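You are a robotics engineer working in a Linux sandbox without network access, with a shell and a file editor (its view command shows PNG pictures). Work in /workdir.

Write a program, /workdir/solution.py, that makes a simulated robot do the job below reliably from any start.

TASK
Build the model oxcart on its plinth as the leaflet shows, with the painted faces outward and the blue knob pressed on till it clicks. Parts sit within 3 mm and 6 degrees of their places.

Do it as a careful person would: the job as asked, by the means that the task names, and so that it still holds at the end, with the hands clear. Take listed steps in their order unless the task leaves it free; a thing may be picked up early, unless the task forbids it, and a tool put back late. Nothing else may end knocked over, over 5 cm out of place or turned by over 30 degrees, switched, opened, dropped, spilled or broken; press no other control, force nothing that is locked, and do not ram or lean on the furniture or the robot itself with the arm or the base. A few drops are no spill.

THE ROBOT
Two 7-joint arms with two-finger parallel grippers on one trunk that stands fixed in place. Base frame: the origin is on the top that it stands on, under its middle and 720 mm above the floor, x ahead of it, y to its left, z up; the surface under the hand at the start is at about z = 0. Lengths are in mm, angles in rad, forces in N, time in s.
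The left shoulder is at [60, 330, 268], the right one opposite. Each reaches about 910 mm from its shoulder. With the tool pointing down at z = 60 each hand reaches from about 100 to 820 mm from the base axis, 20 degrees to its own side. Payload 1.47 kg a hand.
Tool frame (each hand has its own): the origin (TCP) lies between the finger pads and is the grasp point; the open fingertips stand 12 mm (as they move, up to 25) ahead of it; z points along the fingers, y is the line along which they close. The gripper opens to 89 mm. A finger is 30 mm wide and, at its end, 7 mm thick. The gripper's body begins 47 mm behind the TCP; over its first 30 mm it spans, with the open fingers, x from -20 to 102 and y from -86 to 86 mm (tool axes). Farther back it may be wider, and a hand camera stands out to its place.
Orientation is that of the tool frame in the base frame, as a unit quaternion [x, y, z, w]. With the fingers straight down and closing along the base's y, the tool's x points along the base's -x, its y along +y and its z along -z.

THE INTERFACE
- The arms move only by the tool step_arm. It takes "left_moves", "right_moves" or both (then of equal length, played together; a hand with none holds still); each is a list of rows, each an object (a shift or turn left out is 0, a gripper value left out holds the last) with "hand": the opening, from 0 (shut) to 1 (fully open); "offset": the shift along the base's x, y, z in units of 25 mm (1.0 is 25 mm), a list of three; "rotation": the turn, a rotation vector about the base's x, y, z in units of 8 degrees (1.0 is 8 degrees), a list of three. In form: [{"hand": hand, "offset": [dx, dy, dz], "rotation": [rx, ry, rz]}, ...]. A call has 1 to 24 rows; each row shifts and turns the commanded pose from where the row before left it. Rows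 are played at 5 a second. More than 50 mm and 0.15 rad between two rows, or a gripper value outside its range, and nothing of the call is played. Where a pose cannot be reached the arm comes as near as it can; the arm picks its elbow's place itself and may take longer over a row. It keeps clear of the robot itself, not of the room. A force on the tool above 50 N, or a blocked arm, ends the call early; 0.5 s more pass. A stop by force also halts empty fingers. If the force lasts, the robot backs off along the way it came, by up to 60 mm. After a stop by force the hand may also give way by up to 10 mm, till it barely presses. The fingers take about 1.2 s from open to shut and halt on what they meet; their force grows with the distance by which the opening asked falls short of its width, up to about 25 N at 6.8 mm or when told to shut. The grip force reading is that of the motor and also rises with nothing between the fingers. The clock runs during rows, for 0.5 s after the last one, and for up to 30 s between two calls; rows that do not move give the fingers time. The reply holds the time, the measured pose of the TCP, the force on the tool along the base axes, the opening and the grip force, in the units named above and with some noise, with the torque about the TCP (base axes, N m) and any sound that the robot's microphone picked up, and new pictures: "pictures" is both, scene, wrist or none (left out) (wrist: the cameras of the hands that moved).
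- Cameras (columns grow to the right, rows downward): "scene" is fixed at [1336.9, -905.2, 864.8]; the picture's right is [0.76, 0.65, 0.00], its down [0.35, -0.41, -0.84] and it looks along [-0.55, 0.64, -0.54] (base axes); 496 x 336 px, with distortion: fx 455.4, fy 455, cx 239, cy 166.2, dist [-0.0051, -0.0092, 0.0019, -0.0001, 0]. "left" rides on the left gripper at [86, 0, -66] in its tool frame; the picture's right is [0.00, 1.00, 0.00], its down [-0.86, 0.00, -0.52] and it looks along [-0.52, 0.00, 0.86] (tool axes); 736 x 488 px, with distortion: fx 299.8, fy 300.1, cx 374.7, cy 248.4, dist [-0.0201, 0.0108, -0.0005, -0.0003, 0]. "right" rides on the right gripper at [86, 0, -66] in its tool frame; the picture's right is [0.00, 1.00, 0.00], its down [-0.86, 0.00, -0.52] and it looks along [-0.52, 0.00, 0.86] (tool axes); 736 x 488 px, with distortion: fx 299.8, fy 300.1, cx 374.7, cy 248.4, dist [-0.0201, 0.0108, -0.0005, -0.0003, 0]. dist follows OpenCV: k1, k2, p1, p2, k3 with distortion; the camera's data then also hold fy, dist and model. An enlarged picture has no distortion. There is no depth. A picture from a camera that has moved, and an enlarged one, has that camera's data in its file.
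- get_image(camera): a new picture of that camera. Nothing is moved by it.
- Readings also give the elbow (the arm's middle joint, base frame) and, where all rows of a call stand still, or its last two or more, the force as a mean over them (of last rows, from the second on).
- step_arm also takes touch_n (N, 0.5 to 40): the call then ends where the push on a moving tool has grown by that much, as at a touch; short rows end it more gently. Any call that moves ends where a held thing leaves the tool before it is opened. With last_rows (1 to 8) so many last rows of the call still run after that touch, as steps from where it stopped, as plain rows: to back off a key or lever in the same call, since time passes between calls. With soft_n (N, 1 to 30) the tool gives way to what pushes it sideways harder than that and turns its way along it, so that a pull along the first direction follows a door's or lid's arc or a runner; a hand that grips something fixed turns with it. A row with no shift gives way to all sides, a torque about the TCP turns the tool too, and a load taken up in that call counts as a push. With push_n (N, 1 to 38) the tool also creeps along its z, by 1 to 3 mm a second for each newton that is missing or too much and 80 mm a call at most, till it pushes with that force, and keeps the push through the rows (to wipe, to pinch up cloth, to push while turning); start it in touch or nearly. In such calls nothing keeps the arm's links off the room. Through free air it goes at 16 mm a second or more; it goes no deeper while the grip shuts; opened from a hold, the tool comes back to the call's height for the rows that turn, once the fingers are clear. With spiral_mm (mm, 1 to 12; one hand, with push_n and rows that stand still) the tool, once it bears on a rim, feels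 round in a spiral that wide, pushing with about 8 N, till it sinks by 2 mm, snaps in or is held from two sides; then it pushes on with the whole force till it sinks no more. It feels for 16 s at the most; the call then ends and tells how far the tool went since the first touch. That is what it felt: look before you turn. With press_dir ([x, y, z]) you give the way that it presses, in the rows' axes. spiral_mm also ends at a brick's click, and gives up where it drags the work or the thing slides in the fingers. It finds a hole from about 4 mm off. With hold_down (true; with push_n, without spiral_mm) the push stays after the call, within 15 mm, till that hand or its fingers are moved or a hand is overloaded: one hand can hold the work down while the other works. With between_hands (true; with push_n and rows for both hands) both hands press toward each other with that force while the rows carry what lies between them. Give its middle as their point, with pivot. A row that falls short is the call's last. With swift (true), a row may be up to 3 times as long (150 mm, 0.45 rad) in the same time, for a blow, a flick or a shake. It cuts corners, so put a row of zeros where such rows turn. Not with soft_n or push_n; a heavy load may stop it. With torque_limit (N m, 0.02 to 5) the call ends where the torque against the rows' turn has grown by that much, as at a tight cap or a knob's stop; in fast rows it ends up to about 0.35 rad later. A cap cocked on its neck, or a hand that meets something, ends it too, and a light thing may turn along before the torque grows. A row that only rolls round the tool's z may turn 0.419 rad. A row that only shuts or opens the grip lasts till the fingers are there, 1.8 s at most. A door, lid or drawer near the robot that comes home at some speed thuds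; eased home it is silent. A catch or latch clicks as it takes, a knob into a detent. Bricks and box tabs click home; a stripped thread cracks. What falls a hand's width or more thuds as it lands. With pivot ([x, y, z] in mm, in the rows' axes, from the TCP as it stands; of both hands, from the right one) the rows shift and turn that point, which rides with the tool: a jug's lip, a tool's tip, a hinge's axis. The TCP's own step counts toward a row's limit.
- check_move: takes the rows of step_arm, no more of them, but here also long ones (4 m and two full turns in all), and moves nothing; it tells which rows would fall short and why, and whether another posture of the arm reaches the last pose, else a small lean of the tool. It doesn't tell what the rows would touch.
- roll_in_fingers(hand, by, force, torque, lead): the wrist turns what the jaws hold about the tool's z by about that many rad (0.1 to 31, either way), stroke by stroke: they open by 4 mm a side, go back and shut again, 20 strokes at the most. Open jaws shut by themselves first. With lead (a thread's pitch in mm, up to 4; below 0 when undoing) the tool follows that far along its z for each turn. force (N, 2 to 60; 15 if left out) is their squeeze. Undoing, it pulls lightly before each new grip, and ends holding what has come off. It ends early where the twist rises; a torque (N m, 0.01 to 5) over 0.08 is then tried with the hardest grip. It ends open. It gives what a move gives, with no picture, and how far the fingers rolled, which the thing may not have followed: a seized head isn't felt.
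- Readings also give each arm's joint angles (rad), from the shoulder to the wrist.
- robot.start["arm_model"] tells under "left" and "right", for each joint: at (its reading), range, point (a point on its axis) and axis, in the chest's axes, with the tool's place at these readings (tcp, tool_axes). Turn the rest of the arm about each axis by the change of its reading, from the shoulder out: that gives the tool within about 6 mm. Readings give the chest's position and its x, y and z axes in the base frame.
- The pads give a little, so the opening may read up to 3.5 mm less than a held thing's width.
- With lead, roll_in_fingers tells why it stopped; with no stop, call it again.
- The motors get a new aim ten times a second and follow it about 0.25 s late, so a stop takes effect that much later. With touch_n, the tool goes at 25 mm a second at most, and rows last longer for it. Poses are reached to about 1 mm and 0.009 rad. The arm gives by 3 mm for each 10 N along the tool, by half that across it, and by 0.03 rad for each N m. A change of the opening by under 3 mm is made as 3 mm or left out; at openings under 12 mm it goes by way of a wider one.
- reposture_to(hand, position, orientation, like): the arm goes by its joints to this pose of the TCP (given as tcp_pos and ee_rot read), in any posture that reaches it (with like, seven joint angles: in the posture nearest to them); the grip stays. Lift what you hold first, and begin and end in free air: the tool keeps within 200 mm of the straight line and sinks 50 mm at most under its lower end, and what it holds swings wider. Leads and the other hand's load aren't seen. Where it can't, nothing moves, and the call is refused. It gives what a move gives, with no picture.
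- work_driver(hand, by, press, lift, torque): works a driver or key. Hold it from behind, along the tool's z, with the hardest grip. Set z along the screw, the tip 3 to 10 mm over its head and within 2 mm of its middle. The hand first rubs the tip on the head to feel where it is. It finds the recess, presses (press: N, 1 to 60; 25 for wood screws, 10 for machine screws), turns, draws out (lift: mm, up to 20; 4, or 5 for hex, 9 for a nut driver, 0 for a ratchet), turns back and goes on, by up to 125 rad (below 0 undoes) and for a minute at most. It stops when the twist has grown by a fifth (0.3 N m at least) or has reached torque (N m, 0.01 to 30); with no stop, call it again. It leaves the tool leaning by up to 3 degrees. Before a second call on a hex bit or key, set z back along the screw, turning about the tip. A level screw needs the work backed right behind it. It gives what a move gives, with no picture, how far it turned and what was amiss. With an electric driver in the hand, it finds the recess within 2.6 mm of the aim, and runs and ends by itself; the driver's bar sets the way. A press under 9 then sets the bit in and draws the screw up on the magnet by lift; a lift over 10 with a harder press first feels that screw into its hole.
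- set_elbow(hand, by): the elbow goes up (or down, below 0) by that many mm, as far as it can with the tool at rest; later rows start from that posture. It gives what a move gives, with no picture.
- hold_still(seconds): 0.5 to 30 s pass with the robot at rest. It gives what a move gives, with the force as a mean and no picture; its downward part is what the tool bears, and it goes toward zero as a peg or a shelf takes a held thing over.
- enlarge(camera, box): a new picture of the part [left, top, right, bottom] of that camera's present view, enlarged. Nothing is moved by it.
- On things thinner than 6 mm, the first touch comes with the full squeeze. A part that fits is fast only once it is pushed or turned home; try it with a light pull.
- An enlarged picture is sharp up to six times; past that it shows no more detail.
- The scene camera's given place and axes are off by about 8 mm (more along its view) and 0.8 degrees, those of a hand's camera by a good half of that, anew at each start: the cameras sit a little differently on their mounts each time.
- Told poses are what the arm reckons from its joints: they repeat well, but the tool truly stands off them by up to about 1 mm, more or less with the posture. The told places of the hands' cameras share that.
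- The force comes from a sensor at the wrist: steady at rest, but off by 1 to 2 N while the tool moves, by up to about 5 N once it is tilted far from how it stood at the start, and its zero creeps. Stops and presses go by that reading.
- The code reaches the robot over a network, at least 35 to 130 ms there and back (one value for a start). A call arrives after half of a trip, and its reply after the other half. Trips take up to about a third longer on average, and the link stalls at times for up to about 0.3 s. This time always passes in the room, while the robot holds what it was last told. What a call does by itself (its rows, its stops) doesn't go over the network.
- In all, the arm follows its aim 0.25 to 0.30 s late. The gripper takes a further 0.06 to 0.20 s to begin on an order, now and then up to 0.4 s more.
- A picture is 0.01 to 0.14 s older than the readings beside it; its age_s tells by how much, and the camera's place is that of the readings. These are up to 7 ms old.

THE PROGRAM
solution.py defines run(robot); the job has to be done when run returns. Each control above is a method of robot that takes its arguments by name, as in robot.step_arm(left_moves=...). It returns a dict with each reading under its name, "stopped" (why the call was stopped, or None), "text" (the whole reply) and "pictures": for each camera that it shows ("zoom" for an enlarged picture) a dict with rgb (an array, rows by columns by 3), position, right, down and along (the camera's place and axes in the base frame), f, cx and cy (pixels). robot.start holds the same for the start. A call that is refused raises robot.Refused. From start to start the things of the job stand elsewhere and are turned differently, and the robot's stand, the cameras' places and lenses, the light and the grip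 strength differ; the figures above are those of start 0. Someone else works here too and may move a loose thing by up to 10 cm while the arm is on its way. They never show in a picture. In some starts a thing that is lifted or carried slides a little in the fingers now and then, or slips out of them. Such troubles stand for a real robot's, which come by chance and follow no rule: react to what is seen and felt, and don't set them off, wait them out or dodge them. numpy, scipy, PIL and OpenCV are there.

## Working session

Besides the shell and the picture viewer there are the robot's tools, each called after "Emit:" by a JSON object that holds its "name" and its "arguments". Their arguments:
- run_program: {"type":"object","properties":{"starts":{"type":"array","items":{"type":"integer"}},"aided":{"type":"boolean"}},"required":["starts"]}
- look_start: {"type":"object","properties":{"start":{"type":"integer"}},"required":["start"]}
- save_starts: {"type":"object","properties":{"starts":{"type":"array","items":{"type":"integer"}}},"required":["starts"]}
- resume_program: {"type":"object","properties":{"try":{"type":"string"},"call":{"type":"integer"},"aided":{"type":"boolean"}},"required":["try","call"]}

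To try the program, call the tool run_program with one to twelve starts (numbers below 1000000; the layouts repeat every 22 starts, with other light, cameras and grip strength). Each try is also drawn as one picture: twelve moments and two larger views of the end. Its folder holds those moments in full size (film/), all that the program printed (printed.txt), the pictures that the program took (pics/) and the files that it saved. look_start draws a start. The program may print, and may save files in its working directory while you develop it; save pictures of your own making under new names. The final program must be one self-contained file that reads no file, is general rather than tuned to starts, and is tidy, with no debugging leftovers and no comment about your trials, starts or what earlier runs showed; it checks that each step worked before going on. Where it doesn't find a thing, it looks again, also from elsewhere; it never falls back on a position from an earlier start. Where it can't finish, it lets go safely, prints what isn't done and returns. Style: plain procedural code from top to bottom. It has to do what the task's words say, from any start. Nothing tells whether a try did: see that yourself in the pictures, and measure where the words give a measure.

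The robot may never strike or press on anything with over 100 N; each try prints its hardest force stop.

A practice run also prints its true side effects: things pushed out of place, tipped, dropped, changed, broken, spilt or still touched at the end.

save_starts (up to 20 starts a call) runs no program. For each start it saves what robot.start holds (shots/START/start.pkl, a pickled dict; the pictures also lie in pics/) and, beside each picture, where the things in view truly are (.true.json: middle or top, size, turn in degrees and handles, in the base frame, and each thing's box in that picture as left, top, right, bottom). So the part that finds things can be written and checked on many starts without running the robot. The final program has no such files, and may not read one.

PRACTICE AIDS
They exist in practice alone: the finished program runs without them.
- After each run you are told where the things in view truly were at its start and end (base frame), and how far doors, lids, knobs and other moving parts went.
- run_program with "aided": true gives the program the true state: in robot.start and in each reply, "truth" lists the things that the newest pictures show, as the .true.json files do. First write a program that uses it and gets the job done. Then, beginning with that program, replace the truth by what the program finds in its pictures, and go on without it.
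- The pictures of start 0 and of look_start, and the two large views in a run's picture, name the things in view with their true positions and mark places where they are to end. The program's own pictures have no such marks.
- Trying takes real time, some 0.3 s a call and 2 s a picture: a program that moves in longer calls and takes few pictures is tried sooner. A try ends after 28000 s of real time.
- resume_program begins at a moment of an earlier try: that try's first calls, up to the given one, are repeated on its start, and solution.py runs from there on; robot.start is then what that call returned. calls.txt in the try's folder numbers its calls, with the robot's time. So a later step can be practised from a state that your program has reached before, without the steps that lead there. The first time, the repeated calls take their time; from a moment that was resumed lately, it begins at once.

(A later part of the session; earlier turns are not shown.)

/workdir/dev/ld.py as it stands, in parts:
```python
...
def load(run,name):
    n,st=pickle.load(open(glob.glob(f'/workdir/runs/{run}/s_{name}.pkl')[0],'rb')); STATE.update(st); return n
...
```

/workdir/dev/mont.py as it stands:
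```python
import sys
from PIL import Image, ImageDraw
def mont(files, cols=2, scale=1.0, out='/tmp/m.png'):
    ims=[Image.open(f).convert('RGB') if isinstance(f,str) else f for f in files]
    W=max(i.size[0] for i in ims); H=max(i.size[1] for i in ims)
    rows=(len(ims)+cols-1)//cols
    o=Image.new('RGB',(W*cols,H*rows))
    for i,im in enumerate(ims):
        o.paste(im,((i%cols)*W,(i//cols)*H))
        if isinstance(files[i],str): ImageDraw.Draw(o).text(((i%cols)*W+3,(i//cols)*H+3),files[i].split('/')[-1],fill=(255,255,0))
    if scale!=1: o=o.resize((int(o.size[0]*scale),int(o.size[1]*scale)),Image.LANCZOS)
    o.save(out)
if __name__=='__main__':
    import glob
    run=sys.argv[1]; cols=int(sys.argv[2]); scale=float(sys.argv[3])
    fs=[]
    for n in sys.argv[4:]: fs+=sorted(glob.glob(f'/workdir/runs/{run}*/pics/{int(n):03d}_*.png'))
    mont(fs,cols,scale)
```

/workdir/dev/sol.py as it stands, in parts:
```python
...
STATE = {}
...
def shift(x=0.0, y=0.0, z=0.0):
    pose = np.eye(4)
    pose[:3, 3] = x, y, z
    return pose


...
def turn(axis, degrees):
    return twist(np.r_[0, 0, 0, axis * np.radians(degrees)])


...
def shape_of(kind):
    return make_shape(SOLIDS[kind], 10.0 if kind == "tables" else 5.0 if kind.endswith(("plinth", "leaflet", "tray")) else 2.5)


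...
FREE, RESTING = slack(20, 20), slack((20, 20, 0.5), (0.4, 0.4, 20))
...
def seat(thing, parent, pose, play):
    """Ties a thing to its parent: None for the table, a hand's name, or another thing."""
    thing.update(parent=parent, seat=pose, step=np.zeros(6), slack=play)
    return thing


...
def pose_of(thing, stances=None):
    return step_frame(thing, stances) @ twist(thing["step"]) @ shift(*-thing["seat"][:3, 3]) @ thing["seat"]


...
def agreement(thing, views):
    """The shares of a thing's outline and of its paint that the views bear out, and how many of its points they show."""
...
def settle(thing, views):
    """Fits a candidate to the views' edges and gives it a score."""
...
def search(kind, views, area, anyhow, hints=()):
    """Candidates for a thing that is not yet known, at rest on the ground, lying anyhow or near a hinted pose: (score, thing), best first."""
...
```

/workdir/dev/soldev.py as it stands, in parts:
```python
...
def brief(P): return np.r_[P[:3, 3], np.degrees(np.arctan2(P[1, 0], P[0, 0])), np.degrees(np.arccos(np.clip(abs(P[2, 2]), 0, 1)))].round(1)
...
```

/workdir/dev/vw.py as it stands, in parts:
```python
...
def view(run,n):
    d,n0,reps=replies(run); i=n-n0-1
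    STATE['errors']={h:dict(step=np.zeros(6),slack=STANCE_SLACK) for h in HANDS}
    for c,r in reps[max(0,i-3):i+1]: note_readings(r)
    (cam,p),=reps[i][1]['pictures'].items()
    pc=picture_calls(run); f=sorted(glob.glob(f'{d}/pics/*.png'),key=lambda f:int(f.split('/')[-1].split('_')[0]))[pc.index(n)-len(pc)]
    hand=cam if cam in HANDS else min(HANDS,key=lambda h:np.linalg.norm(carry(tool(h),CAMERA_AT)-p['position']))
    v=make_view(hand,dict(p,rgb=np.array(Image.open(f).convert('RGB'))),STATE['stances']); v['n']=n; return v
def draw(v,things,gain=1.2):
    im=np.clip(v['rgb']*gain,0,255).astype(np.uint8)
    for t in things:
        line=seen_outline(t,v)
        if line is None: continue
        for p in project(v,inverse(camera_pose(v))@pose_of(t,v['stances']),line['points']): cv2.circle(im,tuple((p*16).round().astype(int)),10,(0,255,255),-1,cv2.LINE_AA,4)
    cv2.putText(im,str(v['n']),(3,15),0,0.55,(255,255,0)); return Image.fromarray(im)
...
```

```bash
cd /workdir/src; cat j_floor.py k_knob.py z_run.py
```

```text
# ---------------------------------------------------------------- the floor, which is too wide for one hand

FINGERTIP = DOWN @ shift(0, 0, -tip_ahead(0))


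def floor_hands(pose, spare):
    """Both hands with shut fingers at the two ends of the floor. The left one takes the far end, and leans where that needs its reach."""
    pose = max(equal_poses("floor", pose), key=lambda equal: equal[0, 0] + equal[1, 0])
    far_end = centre_of(STATE["built"]["plinth"])[:2] + (83 - 50 * pose_of(STATE["built"]["plinth"])[0, 0], 0)
    lean = np.clip((np.linalg.norm(far_end - arm_spine("left", np.zeros(7))[0, :2]) - 665) / 3, 0, 14)
    at_end = shift(83 + spare, 0, 5.3) @ turn(Y, 3)
    return dict(left=pose @ at_end @ turn(X, -lean) @ turn(Z, -90) @ FINGERTIP, right=pose @ HALF_TURN @ at_end @ turn(Z, -90) @ FINGERTIP)


def make_room(pose, margin):
    """Sets aside what would be in the way of the floor at this pose, or of the hands at its ends."""
    hands = [(hand_shape(0), at) for spare in (0, 4) for at in floor_hands(pose, spare).values()]
    clear_away([(shape_of("floor"), pose)] + hands, margin=margin)


def see_floor(floor, views):
    """Fits the loose floor to these views."""
    seat(floor, None, pose_of(floor), slack((20, 20, 1), (1, 1, 20)))
    refit(views, [floor])
    if make_sure_of(floor, views, slack((10, 3, 0.5), (0.5, 0.5, 3)), pose_of(floor)) < CONVINCING:
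        lose(floor, "is not where it was")


def drag_floor(floor):
    """Draws the floor away from its tray's rim with a fingertip, to make room for a hand behind it."""
    hand, tray = "left", pose_of(next(thing for thing in STATE["things"] if thing["kind"] == "body_tray"))
    for attempt in range(5):
        in_tray = (inverse(tray) @ pose_of(floor))[:3, 3]
        if in_tray[0] > 21.5 or np.linalg.norm(in_tray - (0, 0, 16)) > 40:
            return
        way = shift(*(25.5 - in_tray[0]) * tray[:3, 0])
        make_room(way @ pose_of(floor), 3)
        press = tray @ shift(31 + max(in_tray[0], 0) * 0.8, in_tray[1], 26) @ turn(Z, -90) @ FINGERTIP
        park(other(hand))
        set_width(hand, 0)
        travel(hand, shift(0, 0, 45) @ press)
        see_floor(floor, [look(hand)])
        go(hand, shift(0, 0, 4) @ press, 12)
        move({hand: shift(0, 0, -4) @ press}, 1, touch_n=3)
        move({hand: shift(0, 0, -3 - attempt) @ aim_of(hand)})
        move({hand: way @ aim_of(hand)}, 3)
        go(hand, shift(0, 0, 48) @ aim_of(hand), 15)
        set_pose(floor, shift(*-2 * tray[:3, 0]) @ way @ pose_of(floor))
        see_floor(floor, [look(hand)])
    raise Trouble("the floor does not come away from the tray's rim")


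def floor_forces(zero):
    """How hard the hands squeeze the floor, and how hard something under it pushes back."""
    call("hold_still", seconds=0.5)
    left, right = (STATE["stances"][hand]["force"] - zero[hand] for hand in HANDS)
    return (left - right) @ unit((tool("left") - tool("right"))[:3, 3]) / 2, (left + right)[2]


def squeeze_floor(floor):
    """Takes the floor between the backs of both hands' fingers. Returns the hands' force readings without it."""
    make_room(pose_of(floor), 1)
    park("left")
    for hand in ("right", "left"):
        set_width(hand, 0)
        travel(hand, shift(0, 0, 40) @ floor_hands(pose_of(floor), 2)[hand])
    see_floor(floor, [look(hand) for hand in HANDS])
    pose, goals = pose_of(floor), floor_hands(pose_of(floor), 2)
    move({hand: shift(0, 0, 16) @ goals[hand] for hand in HANDS}, 10, touch_n=12)
    move(goals, 2, touch_n=5)
    if max((tool(hand) - goals[hand])[2, 3] for hand in HANDS) > 2.5:
        move({hand: shift(0, 0, 40) @ goals[hand] for hand in HANDS}, 10)
        lose(floor, "leaves the fingers no room")
    call("hold_still", seconds=0.5)
    zero, along = {hand: STATE["stances"][hand]["force"] for hand in HANDS}, unit((goals["left"] - goals["right"])[:3, 3])
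    for _ in range(8):
        missing = 13 - floor_forces(zero)[0]
        if missing < 2:
            break
        move({hand: shift(*-side * min(missing / 3.5, 2.5) * along) @ aim_of(hand) for hand, side in zip(HANDS, SIGNS)}, 1)
    pose = shift(*((tool("left") + tool("right"))[:3, 3] / 2 - pose[:3, 3]) @ along * along) @ pose
    seat(floor, "left", inverse(tool("left")) @ pose, slack((2, 1, 2), (1, 2, 1)))
    return zero


def carry_floor(floor, goal, pace, zero):
    """Moves the floor to a pose between both hands. Returns how hard something pushes it up there."""
    start, aims = pose_of(floor), {hand: aim_of(hand) for hand in HANDS}
    pieces = int(apart(start, goal)[1] / 10) + 1
    for piece in range(1, pieces + 1):
        if move({hand: between(start, goal, piece / pieces) @ inverse(start) @ aims[hand] for hand in HANDS}, pace):
            break
    squeeze, support = floor_forces(zero)
    if squeeze < 4:
        raise Trouble("the floor slipped from between the hands")
    return support


def lower_floor(floor, chassis, place, zero):
    """Lowers the floor onto the chassis' pegs. Returns whether they entered its holes."""
    for attempt in range(6):
        nudge = shift(*STATE["dice"].normal(0, 0.25 * attempt, 2))
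        for height in (16, 13, 13):
            views = [look(hand) for hand in HANDS]
            refit(views, list(STATE["built"].values()) + [floor])
            make_sure_of(floor, views, slack((1, 5, 3), (6, 1, 2)), pose_of(floor))
            carry_floor(floor, pose_of(chassis) @ place @ shift(0, 0, height) @ nudge, 8, zero)
        if all(carry_floor(floor, pose_of(chassis) @ place @ shift(0, 0, height) @ nudge, 2, zero) < 6 for height in (7, 4)):
            carry_floor(floor, pose_of(chassis) @ place @ shift(0, 0, 0.5), 2, zero)
            return True
        carry_floor(floor, pose_of(chassis) @ place @ shift(0, 0, 16), 4, zero)
    return False


def lay_floor(name, chassis, place):
    """Sets the floor on the chassis, or back where it lay if it will not go on."""
    floor, laid = loose_parts("floor")[0], False
    drag_floor(floor)
    zero = squeeze_floor(floor)
    start = pose_of(floor)
    place = min(equal_poses("floor", place), key=lambda equal: apart(start, pose_of(chassis) @ equal)[1])
    way = [start, shift(0, 0, 20) @ start, shift(0, 0, 150 - start[2, 3]) @ start, pose_of(chassis) @ place @ shift(0, 0, 67)]
    try:
        for pose, pace in zip(way[1:], (5, 15, 15)):
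            carry_floor(floor, pose, pace, zero)
        laid = lower_floor(floor, chassis, place, zero)
        for pose in [] if laid else way[::-1]:
            carry_floor(floor, pose, 8, zero)
    finally:
        pose, along = pose_of(floor), unit((tool("left") - tool("right"))[:3, 3])
        seat(floor, None, pose, FREE)["lost"] = not laid
        move({hand: shift(*side * 6 * along) @ tool(hand) for hand, side in zip(HANDS, SIGNS)}, 2)
        move({hand: shift(0, 0, 70) @ aim_of(hand) for hand in HANDS}, 15)
    if not laid:
        raise Trouble("the floor does not go onto its pegs")
    set_pose(seat(floor, chassis, place, slack(3, 4)), pose)
    set_width("left", PEEPING)
    confirm(name, floor, watch_cart("left", floor, None))


# ---------------------------------------------------------------- pressing the knob home

def plan_press(knob_top, bar_top):
    """Which hand presses the knob, and the poses of both: the other one leans on the tie bar next to it."""
    shut, options = hand_shape(0), []
    cloud = surroundings("left", (), False)["cloud"]
    for hand, lean, toward, heading, own in itertools.product(HANDS, (15, 25), range(0, 360, 45), range(0, 360, 90), range(0, 360, 90)):
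        holding = bar_top @ turn(Z, toward) @ turn(Y, lean) @ turn(Z, heading) @ FINGERTIP
        options.append((lean + STATE["dice"].normal(0, 3), hand, {hand: knob_top @ turn(Z, own) @ FINGERTIP, other(hand): holding}))
    for _, hand, poses in sorted(options, key=lambda option: option[0]):
        beside = np.concatenate([carry(shift(0, 0, rise) @ poses[hand], shut["cloud"]) for rise in (-60, 0, 60)])
        if (gap_to(beside, shut, poses[other(hand)], 20) == 20 and gap_to(cloud, shut, shift(0, 0, 9) @ poses[other(hand)], 2) == 2
                and all(both_can_stand({each: shift(0, 0, rise) @ poses[each] for each in HANDS}) for rise in (0, 45))):
            return hand, poses
    raise Trouble("the hands cannot both get at the cart")


def clicked():
    return "snap" in STATE["heard"] or "click" in STATE["heard"]


def press_knob():
    """Presses on the knob, harder and harder till it clicks, while the other hand keeps the cart from tipping."""
    chassis, knob = pose_of(STATE["built"]["chassis"]), STATE["built"]["knob"]
    rise = (inverse(chassis) @ pose_of(knob))[2, 3]
    hand, poses = plan_press(chassis @ shift(176.1, 0, rise + 20.6), chassis @ shift(62, 0, 89.8))
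    order = sorted(HANDS, key=lambda each: poses[each][0, 3])
    for each in HANDS:
        park(each)
    for each in order:
        set_width(each, 0)
        travel(each, shift(0, 0, 45) @ poses[each])
    for each, press in ((other(hand), 4), (hand, 0)):
        go(each, shift(0, 0, 12) @ poses[each], 12)
        move({each: shift(0, 0, -10) @ poses[each]}, 1.5, touch_n=3)
        move({each: shift(0, 0, -press) @ aim_of(each)}, 1)
    for _ in range(22):
        move({hand: shift(0, 0, -1.8) @ aim_of(hand)})
        call("hold_still", seconds=0.5)
        if clicked() or STATE["stances"][hand]["force"][2] > 38 or tool(hand)[2, 3] < poses[hand][2, 3] - 14:
            break
    for each in (hand, other(hand)):
        move({each: shift(0, 0, 45) @ poses[each]}, 8)
    for each in order[::-1]:
        park(each)
    if not clicked():
        raise Trouble("the knob does not click")


# ---------------------------------------------------------------- the job

def begin(robot):
    chest = shift(*robot.start["chest position"])
    chest[:3, :3] = np.transpose(robot.start["chest axes"])
    STATE.update(robot=robot, arms=robot.start["arm_model"], chest=chest, things=[], built={}, tried=[], heard="", stances={}, gains={},
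                 dice=np.random.default_rng(0), mounts={hand: dict(step=np.zeros(6), slack=MOUNT_SLACK) for hand in HANDS},
                 errors={hand: dict(step=np.zeros(6), slack=STANCE_SLACK) for hand in HANDS})
    note_readings(robot.start)
    STATE["tables"] = seat(dict(kind="tables"), None, shift(705, -35, 0), slack((20, 40, 0.01), (0.01, 0.01, 1)))
    STATE["things"].append(STATE["tables"])
    STATE.update(shaken=False, lenses={}, aims={hand: STATE["stances"][hand]["told"] for hand in HANDS})


def recover():
    """Sets things right after a trouble, so that the work can go on."""
    call("hold_still", seconds=1.5)
    for hand in HANDS:
        check_hold(hand)
    for hand in HANDS:
        withdraw(hand)
    for hand in HANDS:
        if held_by(hand) and not any(name.endswith(held_by(hand)[0]["kind"]) for name, _, _ in steps_left()[:1]):
            put_down(hand)
    for thing in STATE["things"]:
        if thing.get("lost"):
            find_again(thing)
            STATE["shaken"] |= np.linalg.norm(centre_of(thing) - centre_of(STATE["built"]["plinth"])) < 200


def steps_left():
    return [step for step in STEPS if step[0] not in STATE["built"]]


def build(name, parent, place):
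    (lay_floor if name == "floor" else fit_part)(name, STATE["built"][parent], place)


def build_cart():
    """Works through the leaflet. After a trouble it sets things right and goes on, as long as it makes headway."""
    troubles, fewest = [], len(STEPS)
    while len(troubles) < 12:
        try:
            if troubles:
                recover()
            if STATE["shaken"]:
                STATE["shaken"] = False
                inspect()
            while steps_left():
                build(*steps_left()[0])
                if len(steps_left()) < fewest:
                    troubles, fewest = [], len(steps_left())
            if not clicked():
                press_knob()
            return inspect()
        except Trouble as trouble:
            troubles.append(trouble)
    raise troubles[-1]


def stand_clear():
    """Sets down what the hands still hold and takes them away from the work."""
    for action, hand in itertools.product((check_hold, withdraw, put_down, park, park), HANDS):
        try:
            if action is not put_down or held_by(hand):
                action(hand)
        except Trouble:
            continue


def run(robot):
    begin(robot)
    try:
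        survey()
        build_cart()
        print("The oxcart is built and the knob has clicked.")
    except Trouble as trouble:
        print(f"Stopped: {trouble}. Not done:", ", ".join([name for name, _, _ in steps_left()] + ["the knob's click"] * (not clicked())) or "the last check")
    stand_clear()
```

```bash
cd /workdir/dev; cat ld.py vw.py ed.py build.py; cat t26.py; cat e9.py | head -80
```

```text
import pickle,glob,numpy as np,sol
from sol import *
np.set_printoptions(precision=2,suppress=True,linewidth=200)
def load(run,name):
    n,st=pickle.load(open(glob.glob(f'/workdir/runs/{run}/s_{name}.pkl')[0],'rb')); STATE.update(st); return n
def brief(P): return np.r_[P[:3, 3], np.degrees(np.arctan2(P[1, 0], P[0, 0])), np.degrees(np.arccos(np.clip(abs(P[2, 2]), 0, 1)))].round(1)
def put(hand,pose,width=None):
    s=STATE['stances'][hand]; STATE['stances'][hand]=dict(s,told=pose,angles=angles_for(hand,pose),width=s['width'] if width is None else width); STATE['aims'][hand]=pose
"""views of an earlier run, offline"""
from ld import *
import json
from PIL import Image
_R={}
def replies(run):
    if run not in _R:
        d=glob.glob(f'/workdir/runs/{run}')[0]; n0,st,reps,_=pickle.load(open(d+'/replies.pkl','rb')); _R[run]=d,n0,reps
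    return _R[run]
def picture_calls(run,a=0,b=10**9):
    d,n0,reps=replies(run); return [n0+i+1 for i,(c,r) in enumerate(reps) if c in('get_image','enlarge') and a<=n0+i+1<=b]
def view(run,n):
    d,n0,reps=replies(run); i=n-n0-1
    STATE['errors']={h:dict(step=np.zeros(6),slack=STANCE_SLACK) for h in HANDS}
    for c,r in reps[max(0,i-3):i+1]: note_readings(r)
    (cam,p),=reps[i][1]['pictures'].items()
    pc=picture_calls(run); f=sorted(glob.glob(f'{d}/pics/*.png'),key=lambda f:int(f.split('/')[-1].split('_')[0]))[pc.index(n)-len(pc)]
    hand=cam if cam in HANDS else min(HANDS,key=lambda h:np.linalg.norm(carry(tool(h),CAMERA_AT)-p['position']))
    v=make_view(hand,dict(p,rgb=np.array(Image.open(f).convert('RGB'))),STATE['stances']); v['n']=n; return v
def draw(v,things,gain=1.2):
    im=np.clip(v['rgb']*gain,0,255).astype(np.uint8)
    for t in things:
        line=seen_outline(t,v)
        if line is None: continue
        for p in project(v,inverse(camera_pose(v))@pose_of(t,v['stances']),line['points']): cv2.circle(im,tuple((p*16).round().astype(int)),10,(0,255,255),-1,cv2.LINE_AA,4)
    cv2.putText(im,str(v['n']),(3,15),0,0.55,(255,255,0)); return Image.fromarray(im)
def upgrade(y=-35):
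    if 'tables' not in STATE:
        STATE['tables']=seat(dict(kind='tables'),None,shift(705,y,0),slack((20,40,0.01),(0.01,0.01,1))); STATE['things'].insert(0,STATE['tables'])
    STATE.setdefault('tried',[]); STATE.setdefault('heard','')
def sub(p,*pairs):
    p='/workdir/'+p; s=open(p).read()
    for a,b in zip(pairs[::2],pairs[1::2]):
        assert s.count(a)==1,(p,a,s.count(a)); s=s.replace(a,b)
    open(p,'w').write(s)
def redo(p,name,text):
    """replace the top-level function name by text"""
    import re
    p='/workdir/'+p; s=open(p).read()
    m=re.search(r'^def '+name+r'\(.*?(?=^\S|\Z)',s[:],re.S|re.M) if False else None
    a=s.index('\ndef '+name+'(')+1; m=re.search(r'\n\n\n(?=\S)',s[a:]); b=a+m.start()+1 if m else len(s)
    open(p,'w').write(s[:a]+text.strip('\n')+'\n'+s[b:] if text else s[:a]+s[b+2:])
"""build.py [dev [until=NAME] [resume=RUN:step] [extra=FILE]] | final"""
import glob,sys,zlib,base64,pickle
src=''.join(open(f).read() for f in sorted(glob.glob('/workdir/src/[a-z]_*.py')))
open('/workdir/dev/sol.py','w').write(src)
dev=src+open('/workdir/dev/wrap.py').read()
open('/workdir/dev/soldev.py','w').write(dev)
if len(sys.argv)>1:
    o=dict(a.split('=') for a in sys.argv[2:])
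    if 'until' in o: dev+=f"DEV['until']={o['until'].replace('_',' ')!r}\n"
    if 'resume' in o:
        r,s=o['resume'].split(':'); b=open(glob.glob(f'/workdir/runs/{r}/s_{s}.pkl')[0],'rb').read()
        dev+=f"DEV['resume']={base64.b64encode(zlib.compress(b))!r}\n"; print('resume at call',pickle.loads(b)[0])
    if 'extra' in o: dev+=open(o['extra']).read()
    open('/workdir/solution.py','w').write(dev if sys.argv[1]=='dev' else src)
from vw import *
from mont import mont
from PIL import Image
ims=[]
for run,ns in (('029_start5',range(326,340)),('029_start20',range(385,520))):
    for n in ns:
        for f in glob.glob(f'/workdir/runs/{run}/o{n:04d}.jpg'): ims.append(Image.open(f).crop((240,130,500,350)))
mont(ims[:5],5,1.05)


# ---- practice only: let go of a part in mid-carry, to exercise the recovery
TEST = dict(rng=np.random.default_rng(int(time.time() * 1000) % 2 ** 31), due=None, done=[], share=0.27)
_take9, _play9, _build9 = take, play, build
def take(plan):
    name = DEV.get('step')
    if 'meeting' not in plan and name not in TEST['done'] and name.endswith(plan['thing']['kind']):
        TEST['done'].append(name)
        TEST['due'] = [plan['hand'], int(TEST['rng'].integers(5, 42))] if TEST['rng'].random() < TEST['share'] else None
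    return _take9(plan)
def play(rows, **options):
    due = TEST['due']
    if not due or due[0] not in rows or not held_by(due[0]) or len(rows) > 1:
        return _play9(rows, **options)
    hand = due[0]
    if len(rows[hand]) < due[1]:
        due[1] -= len(rows[hand]); return _play9(rows, **options)
    TEST['due'] = None; thing = held_by(hand)[0]
    _play9({hand: rows[hand][:due[1]]}, **options)
    log(' DROP', thing['kind'], brief(pose_of(thing))); DEV.setdefault('drops', []).append(f"{DEV['n']}:{thing['kind']}")
    call('step_arm', **{hand + '_moves': [dict(hand=float(min((thing['width'] + 8) / WIDEST, 1)))]})
    call('step_arm', **{hand + '_moves': [dict(hand=0.0)]})
    STATE['aims'][hand] = STATE['stances'][hand]['told']
    return 'stopped: the held thing has left the tool'
def build(name, *a):
    if DEV.get('step') != name:
        DEV['all'] = DEV.get('all', []) + DEV.get('troubles', []); DEV['troubles'] = []; TEST['due'] = None
    return _build9(name, *a)
_run9 = run
def run(robot):
    if not robot.start.get('truth'): TEST['share'] = 0
    _run9(robot); print('drops', *DEV.get('drops', []), 'troubles', len(DEV.get('all', [])))
```

```bash
cd /workdir/dev; cat wrap.py; cat drop.py; cat t24.py; ls ../runs | tail -30; df -h /workdir | tail -1
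```

```text
# ================================================================ dev wrapper
import pickle, time, zlib, base64, traceback, os
np.set_printoptions(precision=2, suppress=True, linewidth=200)
DEV = dict(n=0, replies=[], t0=time.process_time(), draw=True, out='.', truth={})
def log(*a):
    DEV.setdefault('f', None)
    if DEV['f'] is None: DEV['f'] = open(DEV['out'] + '/log.txt', 'w')
    print(*a, file=DEV['f'], flush=True)
def deg(s): return np.array(s) * [1, 1, 1, 57.3, 57.3, 57.3]
def brief(P): return np.r_[P[:3, 3], np.degrees(np.arctan2(P[1, 0], P[0, 0])), np.degrees(np.arccos(np.clip(abs(P[2, 2]), 0, 1)))].round(1)
def short(s): return 'TOUCH' if 'changed by as much' in s else s[:150]
_call = call
def call(control, **kw):
    r = _call(control, **kw); DEV['n'] += 1
    DEV['replies'].append((control, {k: ({c: {a: b for a, b in p.items() if a != 'rgb'} for c, p in v.items()} if k == 'pictures' and v else v) for k, v in r.items()}))
    for t in r.get('truth') or []: DEV['truth'][t['name'], DEV['n']] = t
    if control in ('step_arm', 'reposture_to', 'hold_still'):
        hs = [h for h in HANDS if h + '_moves' in kw or kw.get('hand') == h] or DEV.get('last', HANDS); DEV['last'] = hs
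        s = ' '.join(f"{h[0]}{brief(tool(h))} w{STATE['stances'][h]['width']:.1f} F{STATE['stances'][h]['force'].round(1)}" for h in hs)
        rows = kw.get(hs[0] + '_moves', [])
        log(f"   {DEV['n']} {control[:4]}{len(rows) or ''}", *[f'{k}={v}' for k, v in kw.items() if k.endswith(('_n', '_mm'))], s, short(r['stopped'] or ''), *[l for l in r['text'].split('\n') if any(w in l.lower() for w in ('sound', 'heard', 'click', 'thud', 'microph'))])
    return r
_make_view = make_view
def make_view(*a):
    v = _make_view(*a); v['n'] = DEV['n']; return v
def overlay(v, things, tag=''):
    if not DEV['draw']: return
    im = np.clip(v['rgb'] * 1.15, 0, 255).astype(np.uint8)
    for t in things:
        line = seen_outline(t, v)
        if line is None: continue
        for p in project(v, inverse(camera_pose(v)) @ pose_of(t, v['stances']), line['points']):
            cv2.circle(im, tuple((p * 16).round().astype(int)), 10, (0, 255, 0) if isinstance(t['parent'], str) else (0, 255, 255), -1, cv2.LINE_AA, 4)
    cv2.putText(im, f"{v['n']} {tag}", (3, 15), 0, 0.55, (255, 255, 0)); cv2.imwrite(f"{DEV['out']}/o{v['n']:04d}.jpg", im[..., ::-1], [1, 88])
_refit = refit
def refit(views, things, *a):
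    before = [pose_of(t) for t in things]
    _refit(views, things, *a)
    for v in views: overlay(v, things, DEV.get('step', ''))
    log('  fit', [v['n'] for v in views], *[f"{t['kind']}{deg(untwist(inverse(b) @ pose_of(t))).round(1)}{np.array(agreement(t, views))}" for t, b in zip(things, before) if t is things[-1] or t is things[0] or t is DEV.get('target')])
_search = search
def search(kind, views, *a):
    f = _search(kind, views, *a); log(' search', kind, len(views), *[f'{s:.2f}{brief(pose_of(t)).round()}' for s, t in f[:3]], 'cpu %.0f' % (time.process_time() - DEV['t0']))
    return f
_take = take
def take(plan):
    DEV['target'] = plan['thing']
    log(' take', plan['thing']['kind'], 'HANDOVER' * ('meeting' in plan), plan['hand'], brief(pose_of(plan['thing'])), 'tool', brief(pose_of(plan['thing']) @ plan['tool']), 'cost %.2f' % plan['cost'], 'open', plan['opening'], 'cpu %.0f' % (time.process_time() - DEV['t0']))
    return _take(plan)
_confirm = confirm
def confirm(name, thing, views):
    before = deg(thing['step'])
    try: return _confirm(name, thing, views)
    finally: log(' confirm', name, before, deg(thing['step']), np.array(agreement(thing, views)))
_inspect = inspect
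def inspect():
    snapshot('inspect%d' % DEV['n']); n = DEV['n']; global refit
    def spy(views, things, *a):
        keep(views, things, *a)
        for k, t in STATE['built'].items(): log(' inspect', k, deg(t['step']).round(1), np.array(agreement(t, views)))
    keep, refit = refit, spy
    try: return _inspect()
    finally: refit = keep
_pk = press_knob
def press_knob():
    log('== press', DEV['n']); snapshot('press'); return _pk()
_put_down = put_down
def put_down(hand):
    log(' put_down', held_by(hand)[0]['kind']); DEV.setdefault('troubles', []).append(f"{DEV['n']}:put {held_by(hand)[0]['kind']}"); return _put_down(hand)
_push_home = push_home
def push_home(hand, kind, goal, way, spiral):
    log('  before', np.r_[np.cross(way, (tool(hand) - goal)[:3, 3]), deg(untwist(inverse(goal) @ tool(hand)))[3:]].round(1))
    left = _push_home(hand, kind, goal, way, spiral)
    log('  after', np.r_[np.cross(way, (tool(hand) - goal)[:3, 3]), deg(untwist(inverse(goal) @ tool(hand)))[3:]].round(1), 'left %.1f' % left); return left
def _init(self, *a):
    Exception.__init__(self, *a); log(' TROUBLE', DEV['n'], str(a[0])[:150])
    if 'no clear way' in a[0] and 'go_and_see' in ''.join(traceback.format_stack()): return
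    if 'nowhere' in a[0]: DEV['nowhere'] = DEV.get('nowhere', 0) + 1
    if DEV.get('nowhere', 0) > 1: raise SystemExit
    len(DEV.get('troubles', [])) < 12 and snapshot('t%d' % DEV['n']); DEV.setdefault('troubles', []).append(f"{DEV['n']}:{str(a[0])[4:40]}")
Trouble.__init__ = _init
def snapshot(name):
    pickle.dump((DEV['n'], {k: v for k, v in STATE.items() if k != 'robot'}), open(f"{DEV['out']}/s_{name.replace(' ', '_')}.pkl", 'wb'))
_build = build
def build(name, *a):
    if name == DEV.get('until') or len(DEV.get('troubles', [])) > 16: raise SystemExit
    if DEV.get('step') != name: snapshot(name)
    DEV['step'] = name; log('==', name, 'call', DEV['n'], 'cpu %.0f' % (time.process_time() - DEV['t0']))
    return _build(name, *a)
_begin = begin
def begin(robot):
    if 'resume' in DEV: STATE['robot'] = robot
    else: _begin(robot)
_survey = survey
def survey():
    if 'resume' in DEV:
        DEV['n'], state = pickle.loads(zlib.decompress(base64.b64decode(DEV['resume']))); STATE.update(state); return
    _survey()
    log(' table', brief(pose_of(STATE['tables'])), ' mounts', *[deg(STATE['mounts'][h]['step']) for h in HANDS])
_run = run
def run(robot):
    try: _run(robot)
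    except SystemExit: pass
    except Exception: log(traceback.format_exc()); print(traceback.format_exc()[-600:])
    finally:
        snapshot('end')
        pickle.dump((DEV['n'] - len(DEV['replies']), {k: v for k, v in robot.start.items() if k != 'pictures'}, DEV['replies'], DEV.get('resume')), open(DEV['out'] + '/replies.pkl', 'wb'))
        print('built', len(STATE['built']) - 1, 'calls', DEV['n'], 'cpu %.0f' % (time.process_time() - DEV['t0']), *DEV.get('troubles', [])[:5], sep=' ')
"""drop.py seed n [steps...]: planning after a part has come to lie anywhere"""
from dry import *
import signal
seed,n=int(sys.argv[1]),int(sys.argv[2]); names=[a.replace('_',' ') for a in sys.argv[3:]] or ['chassis','left wheel','right wheel','left pin','right pin','left side','right side','front gate','rear gate','front sack','rear sack','front bar','rear bar','yoke','knob']
for i in range(seed,seed+n):
    rng=np.random.default_rng(i); name=names[i%len(names)]; k=name.split()[-1]; lay=rng.choice([2,3,5,6,9,10,14,19])
    start(f"/tmp/dry/{lay}/s_{name.replace(' ','_')}.pkl",out=f'/tmp/drop/{i}')
    t=loose_parts(k)[0]; step=steps_left()[0]; a,b=centre_of(t),(pose_of(STATE['built'][step[1]])@step[2])[:3,3]
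    if name.split()[0] in('left','front'): STATE['things']=[o for o in STATE['things'] if o is t or not among(o,loose_parts(k))]
    while True:
        spot=(a+(b-a)*rng.uniform(0,1))[:2]+rng.normal(0,35,2); r=rng.integers(len(rests_of(k)))
        P=shift(*spot,ground_level(spot))@turn(Z,rng.uniform(0,360))@rests_of(k)[r]
        c=carry(P,shape_of(k)['cloud'])+0.7*Z
        if spot[0]<695 and all(depth_inside(shape_of(o['kind']),carry(inverse(pose_of(o)),c)).min()>0 and depth_inside(shape_of(k),carry(inverse(shift(0,0,.7)@P)@pose_of(o),shape_of(o['kind'])['cloud'])).min()>0 for o in STATE['things'] if o is not t): break
    seat(t,None,P,FREE); save(f'/tmp/drop/{i}/s.pkl'); end='FAIL'
    for attempt in range(3):
        try:
            if attempt: S.recover()
            S.build(*step); end='OK'; break
        except Trouble as e:
            if 'cannot be gripped' in str(e): break
    rel=(inverse(pose_of(STATE['built']['plinth']))@P)[:3,3].round()
    DEV['troubles']=[x.split(':')[1][:22] for x in DEV['troubles']]
    report(f'{i} L{lay} {name} rest{r} {rel}',end)
from dry import *
import collections
for i in sys.argv[1:]:
    start(f'/tmp/drop/{i}/s.pkl',out='/tmp/x'); name,par,place=steps_left()[0]; k=name.split()[-1]; t=loose_parts(k)[0]; P=pose_of(STATE['built'][par])@place
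    goals,lead=equal_poses(k,P),P[:3,:3]@ENTRY[k]+15*Z
    t0=time.process_time(); tk={h:suited_grips(other(h),k,goals,lead,[t]) for h in HANDS}
    print(i,name,brief(pose_of(t)),'takers',{h:collections.Counter(tuple((g['tool'][:3,3]/12).round().astype(int).tolist()) for g in v).most_common(5) for h,v in tk.items()},'%.0fs'%(time.process_time()-t0))
    starts=np.array(equal_poses(k,pose_of(t))); ok=[]
    for g in grips_of(k):
        if least_lean(starts,g)<4.5 and fits(k,g):
            for h in HANDS:
                s=best_stand(h,k,g,starts,way_off(t),surroundings(h,[t],False),25)
                if s['pose'] is not None: ok.append((s['cost']+g['cost'],h,g))
    ok.sort(key=lambda o:o[0]); print(len(ok),'%.0fs'%(time.process_time()-t0))
    for c,h,g in ok[:5]:
        t1=time.process_time(); print('  ',round(c,1),h,g['tool'][:3,3].round(),g['tool'][:3,2].round(1),g['width'],bool(plan_handover(t,h,g,tk[h])),'%.1fs'%(time.process_time()-t1))
024_start31
024_start41
024_start8
025_start0
026_start0
027_start18
028_start44
028_start45
028_start46
028_start47
028_start48
028_start49
028_start50
028_start53
028_start54
028_start56
028_start57
028_start58
029_start0
029_start1
029_start11
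029_start13
029_start15
029_start16
029_start2
029_start20
029_start21
029_start4
029_start5
029_start8
/dev/vda        252G  7.2G   74G   9% /
```

```bash
cd /workdir/dev; python build.py; ls ../runs/029_start4/s_*; grep -n "search\|TROUBLE\|DROP\| take\|^==" ../runs/029_start4/log.txt | sed -n 18,50p | cut -c1-220
```

```text
../runs/029_start4/s_chassis.pkl
../runs/029_start4/s_end.pkl
../runs/029_start4/s_floor.pkl
../runs/029_start4/s_front_bar.pkl
../runs/029_start4/s_front_gate.pkl
../runs/029_start4/s_front_sack.pkl
../runs/029_start4/s_inspect1219.pkl
../runs/029_start4/s_inspect656.pkl
../runs/029_start4/s_inspect887.pkl
../runs/029_start4/s_knob.pkl
../runs/029_start4/s_left_pin.pkl
../runs/029_start4/s_left_side.pkl
../runs/029_start4/s_left_wheel.pkl
../runs/029_start4/s_press.pkl
../runs/029_start4/s_rear_bar.pkl
../runs/029_start4/s_rear_gate.pkl
../runs/029_start4/s_rear_sack.pkl
../runs/029_start4/s_right_pin.pkl
../runs/029_start4/s_right_side.pkl
../runs/029_start4/s_right_wheel.pkl
../runs/029_start4/s_t1011.pkl
../runs/029_start4/s_t1012.pkl
../runs/029_start4/s_t1127.pkl
../runs/029_start4/s_t1128.pkl
../runs/029_start4/s_t408.pkl
../runs/029_start4/s_t409.pkl
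../runs/029_start4/s_t634.pkl
../runs/029_start4/s_t635.pkl
../runs/029_start4/s_t834.pkl
../runs/029_start4/s_t835.pkl
../runs/029_start4/s_t862.pkl
../runs/029_start4/s_t863.pkl
../runs/029_start4/s_yoke.pkl
144: take wheel  right [ 507.8 -185.6   62.9    0.3    0.3] tool [ 507.7 -185.3  105.8 -179.7    0.3] cost 0.24 open 29.4 cpu 115
196:== left pin call 190 cpu 118
197: take pin  right [ 702.9 -374.6    0.6    8.     1.1] tool [ 706.8 -385.1   49.2  113.1   14.1] cost 2.46 open 30.8 cpu 125
239:== right pin call 231 cpu 128
240: take pin  right [ 620.5 -469.8    0.4 -115.     0.7] tool [ 624.4 -480.5   49.   110.    14.3] cost 2.10 open 30.8 cpu 133
285:== floor call 275 cpu 137
361:== left side call 353 cpu 141
362: take side  left [ 439.8  285.1   20.1 -180.     0.1] tool [410.  285.1  79.9   0.    0.1] cost 2.25 open 25.6 cpu 146
406:== right side call 396 cpu 151
407: take side  left [439.7 334.7  20.1   0.1   0.2] tool [439.8 334.7  83.9   0.1   0.2] cost 2.27 open 25.6 cpu 155
420: TROUBLE 408 the left hand was stopped in row 7 (left hand): the held thing left the tool; the commanded pose is now the measured one
422: TROUBLE 409 the side slipped out of the fingers
432: search side 3 -0.21[453. 341.  -4.  -6.  56.] -0.22[456. 333.  -8.  -1.  42.] -0.24[457. 333.  -6.   1.  42.] cpu 160
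433: search side 3 -0.31[419. 302. -31.  98.  89.] -0.31[418. 304. -34.  97.  84.] -0.36[419. 302. -35.  93.  79.] cpu 164
467: search side 16 -0.01[746. 584.  10. 163.  90.] -0.01[ 742.  588.   10. -180.   90.] -0.03[740. 640.  10.   7.  90.] cpu 175
475: search side 3 -0.11[746. 586.   8. 161.  88.] -0.17[ 769.  642.   57. -178.   75.] -0.34[749. 591.  26. 165.  53.] cpu 180
476: search side 16 -0.26[413. -58.  16. 139.  84.] -0.26[414. -59.  14. 170.  87.] -0.26[413. -57.  14. 142.  85.] cpu 197
513: search side 16 0.36[438. 313.  75. 174.  27.] 0.34[438. 313.  74. 174.  27.] 0.34[438. 313.  74. 174.  27.] cpu 211
520: search side 3 0.29[438. 312.  76. 174.  28.] 0.29[438. 314.  74. 174.  28.] 0.28[437. 313.  75. 174.  28.] cpu 217
521:== right side call 541 cpu 217
522: take side  left [437.5 312.5  75.5 173.7  28.4] tool [445.1 320.4  59.3 173.7  28.4] cost 1.18 open 25.6 cpu 228
536: take side HANDOVER right [438.1 311.8 116.9 173.8  28.3] tool [410.7 343.2  64.7  -6.2  28.3] cost 1.75 open 21.6 cpu 233
600:== front gate call 617 cpu 242
601: take gate  left [504.8 383.1   7.6  -0.1   0.1] tool [504.8 383.2  55.3  -0.1   0.1] cost 0.16 open 24.4 cpu 243
617: DROP gate [503.6 182.7  68.9 -45.    0.3]
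620: TROUBLE 634 the left hand was stopped: the held thing has left the tool
622: TROUBLE 635 the gate slipped out of the fingers
632: search gate 3 0.39[ 543.  105.   16. -130.   87.] 0.39[ 543.  105.   16. -130.   86.] 0.26[ 543.  104.   16. -130.   83.] cpu 246
639: search gate 3 0.36[ 544.  105.   17. -130.   86.] 0.28[ 544.  104.   18. -130.   81.] 0.26[ 544.  104.   18. -130.   82.] cpu 250
661:== front gate call 671 cpu 253
662: take gate  left [404.4 382.8   7.3  -0.1   0.2] tool [404.6 382.9  55.   -0.1   0.2] cost 0.16 open 24.4 cpu 253
710:== rear gate call 718 cpu 258
711: take gate  left [ 543.6  104.7   16.9 -129.7   86.3] tool [527.4 119.6  30.7 -38.2  19.2] cost 8.50 open 88.8 cpu 286
```

```bash
cd /workdir/dev; cat > t27.py <<'E'
from vw import *
from mont import mont
import time
run='029_start4'; load(run,'t409')
side=[t for t in STATE['things'] if t.get('lost')][0]; hint=pose_of(side)
A=[view(run,n) for n in (415,418,421)]; B=[view(run,n) for n in (535,538,541)]
P=shift(438,312,76)@turn(Z,174)
load_=pickle.load(open(f'/workdir/runs/{run}/s_t409.pkl','rb'))
c=shape_of('side')['centre']; print(c, brief(hint))
ims=[]
for V in (A,B):
    t0=time.time()
    f=search('side',V,np.array([(380,250),(500,380)]),True,[hint]); best=f[0][1]
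    print([(round(s,2),brief(pose_of(t))) for s,t in f[:3]],time.time()-t0)
    for ax in (X,Y,Z):
        s,t=settle(seat(dict(kind='side'),None,pose_of(best)@shift(*c)@turn(ax,180)@shift(*-c),FREE),V); print(ax,round(s,2),brief(pose_of(t)),pose_of(t)[2,2].round(2),np.array(agreement(t,V)))
    ims+=[draw(v,[best]) for v in V]
mont(ims,3,0.7)
E
./py t27.py
```

```text
[ 0.   -2.6  29.95] [439.2 334.7  60.   -0.    0.2]
[(np.float64(0.57), array([439.6, 339. ,  25.8,  -6.3,  28. ])), (np.float64(-0.13), array([438.2, 331.9,  39.4,  -9.6,   0.8])), (np.float64(-0.23), array([438.2, 324. ,  52.4,  -8.2,  20.1]))] 7.861492395401001
[1. 0. 0.] 0.08 [437.1 307.4  74.1  -6.2  28.1] -0.88 [   0.5     0.59 1086.  ]
[0. 1. 0.] 0.33 [437.2 311.2  76.9 173.6  28.8] -0.88 [  0.84   0.62 972.  ]
[0. 0. 1.] 0.2 [439.5 335.   22.1 173.7  27.9] 0.88 [   0.58    0.65 1104.  ]
[(np.float64(0.02), array([438.7, 335.3,  35.1,  -5.2,  13.2])), (np.float64(-0.23), array([437.2, 326.8,  47.6,  -5.4,   7. ])), (np.float64(-0.24), array([437.1, 323.9,  52. ,  -3.4,  13.7]))] 5.371979236602783
[1. 0. 0.] 0.06 [434.9 316.6  91.8  -5.5  13.4] -0.97 [   0.38    0.42 1050.  ]
[0. 1. 0.] 0.05 [435.8 321.8  91.7 174.9  13.5] -0.97 [  0.39   0.45 998.  ]
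[0. 0. 1.] 0.14 [438.5 331.6  32.1 175.4  14.2] 0.97 [   0.38    0.47 1059.  ]
```

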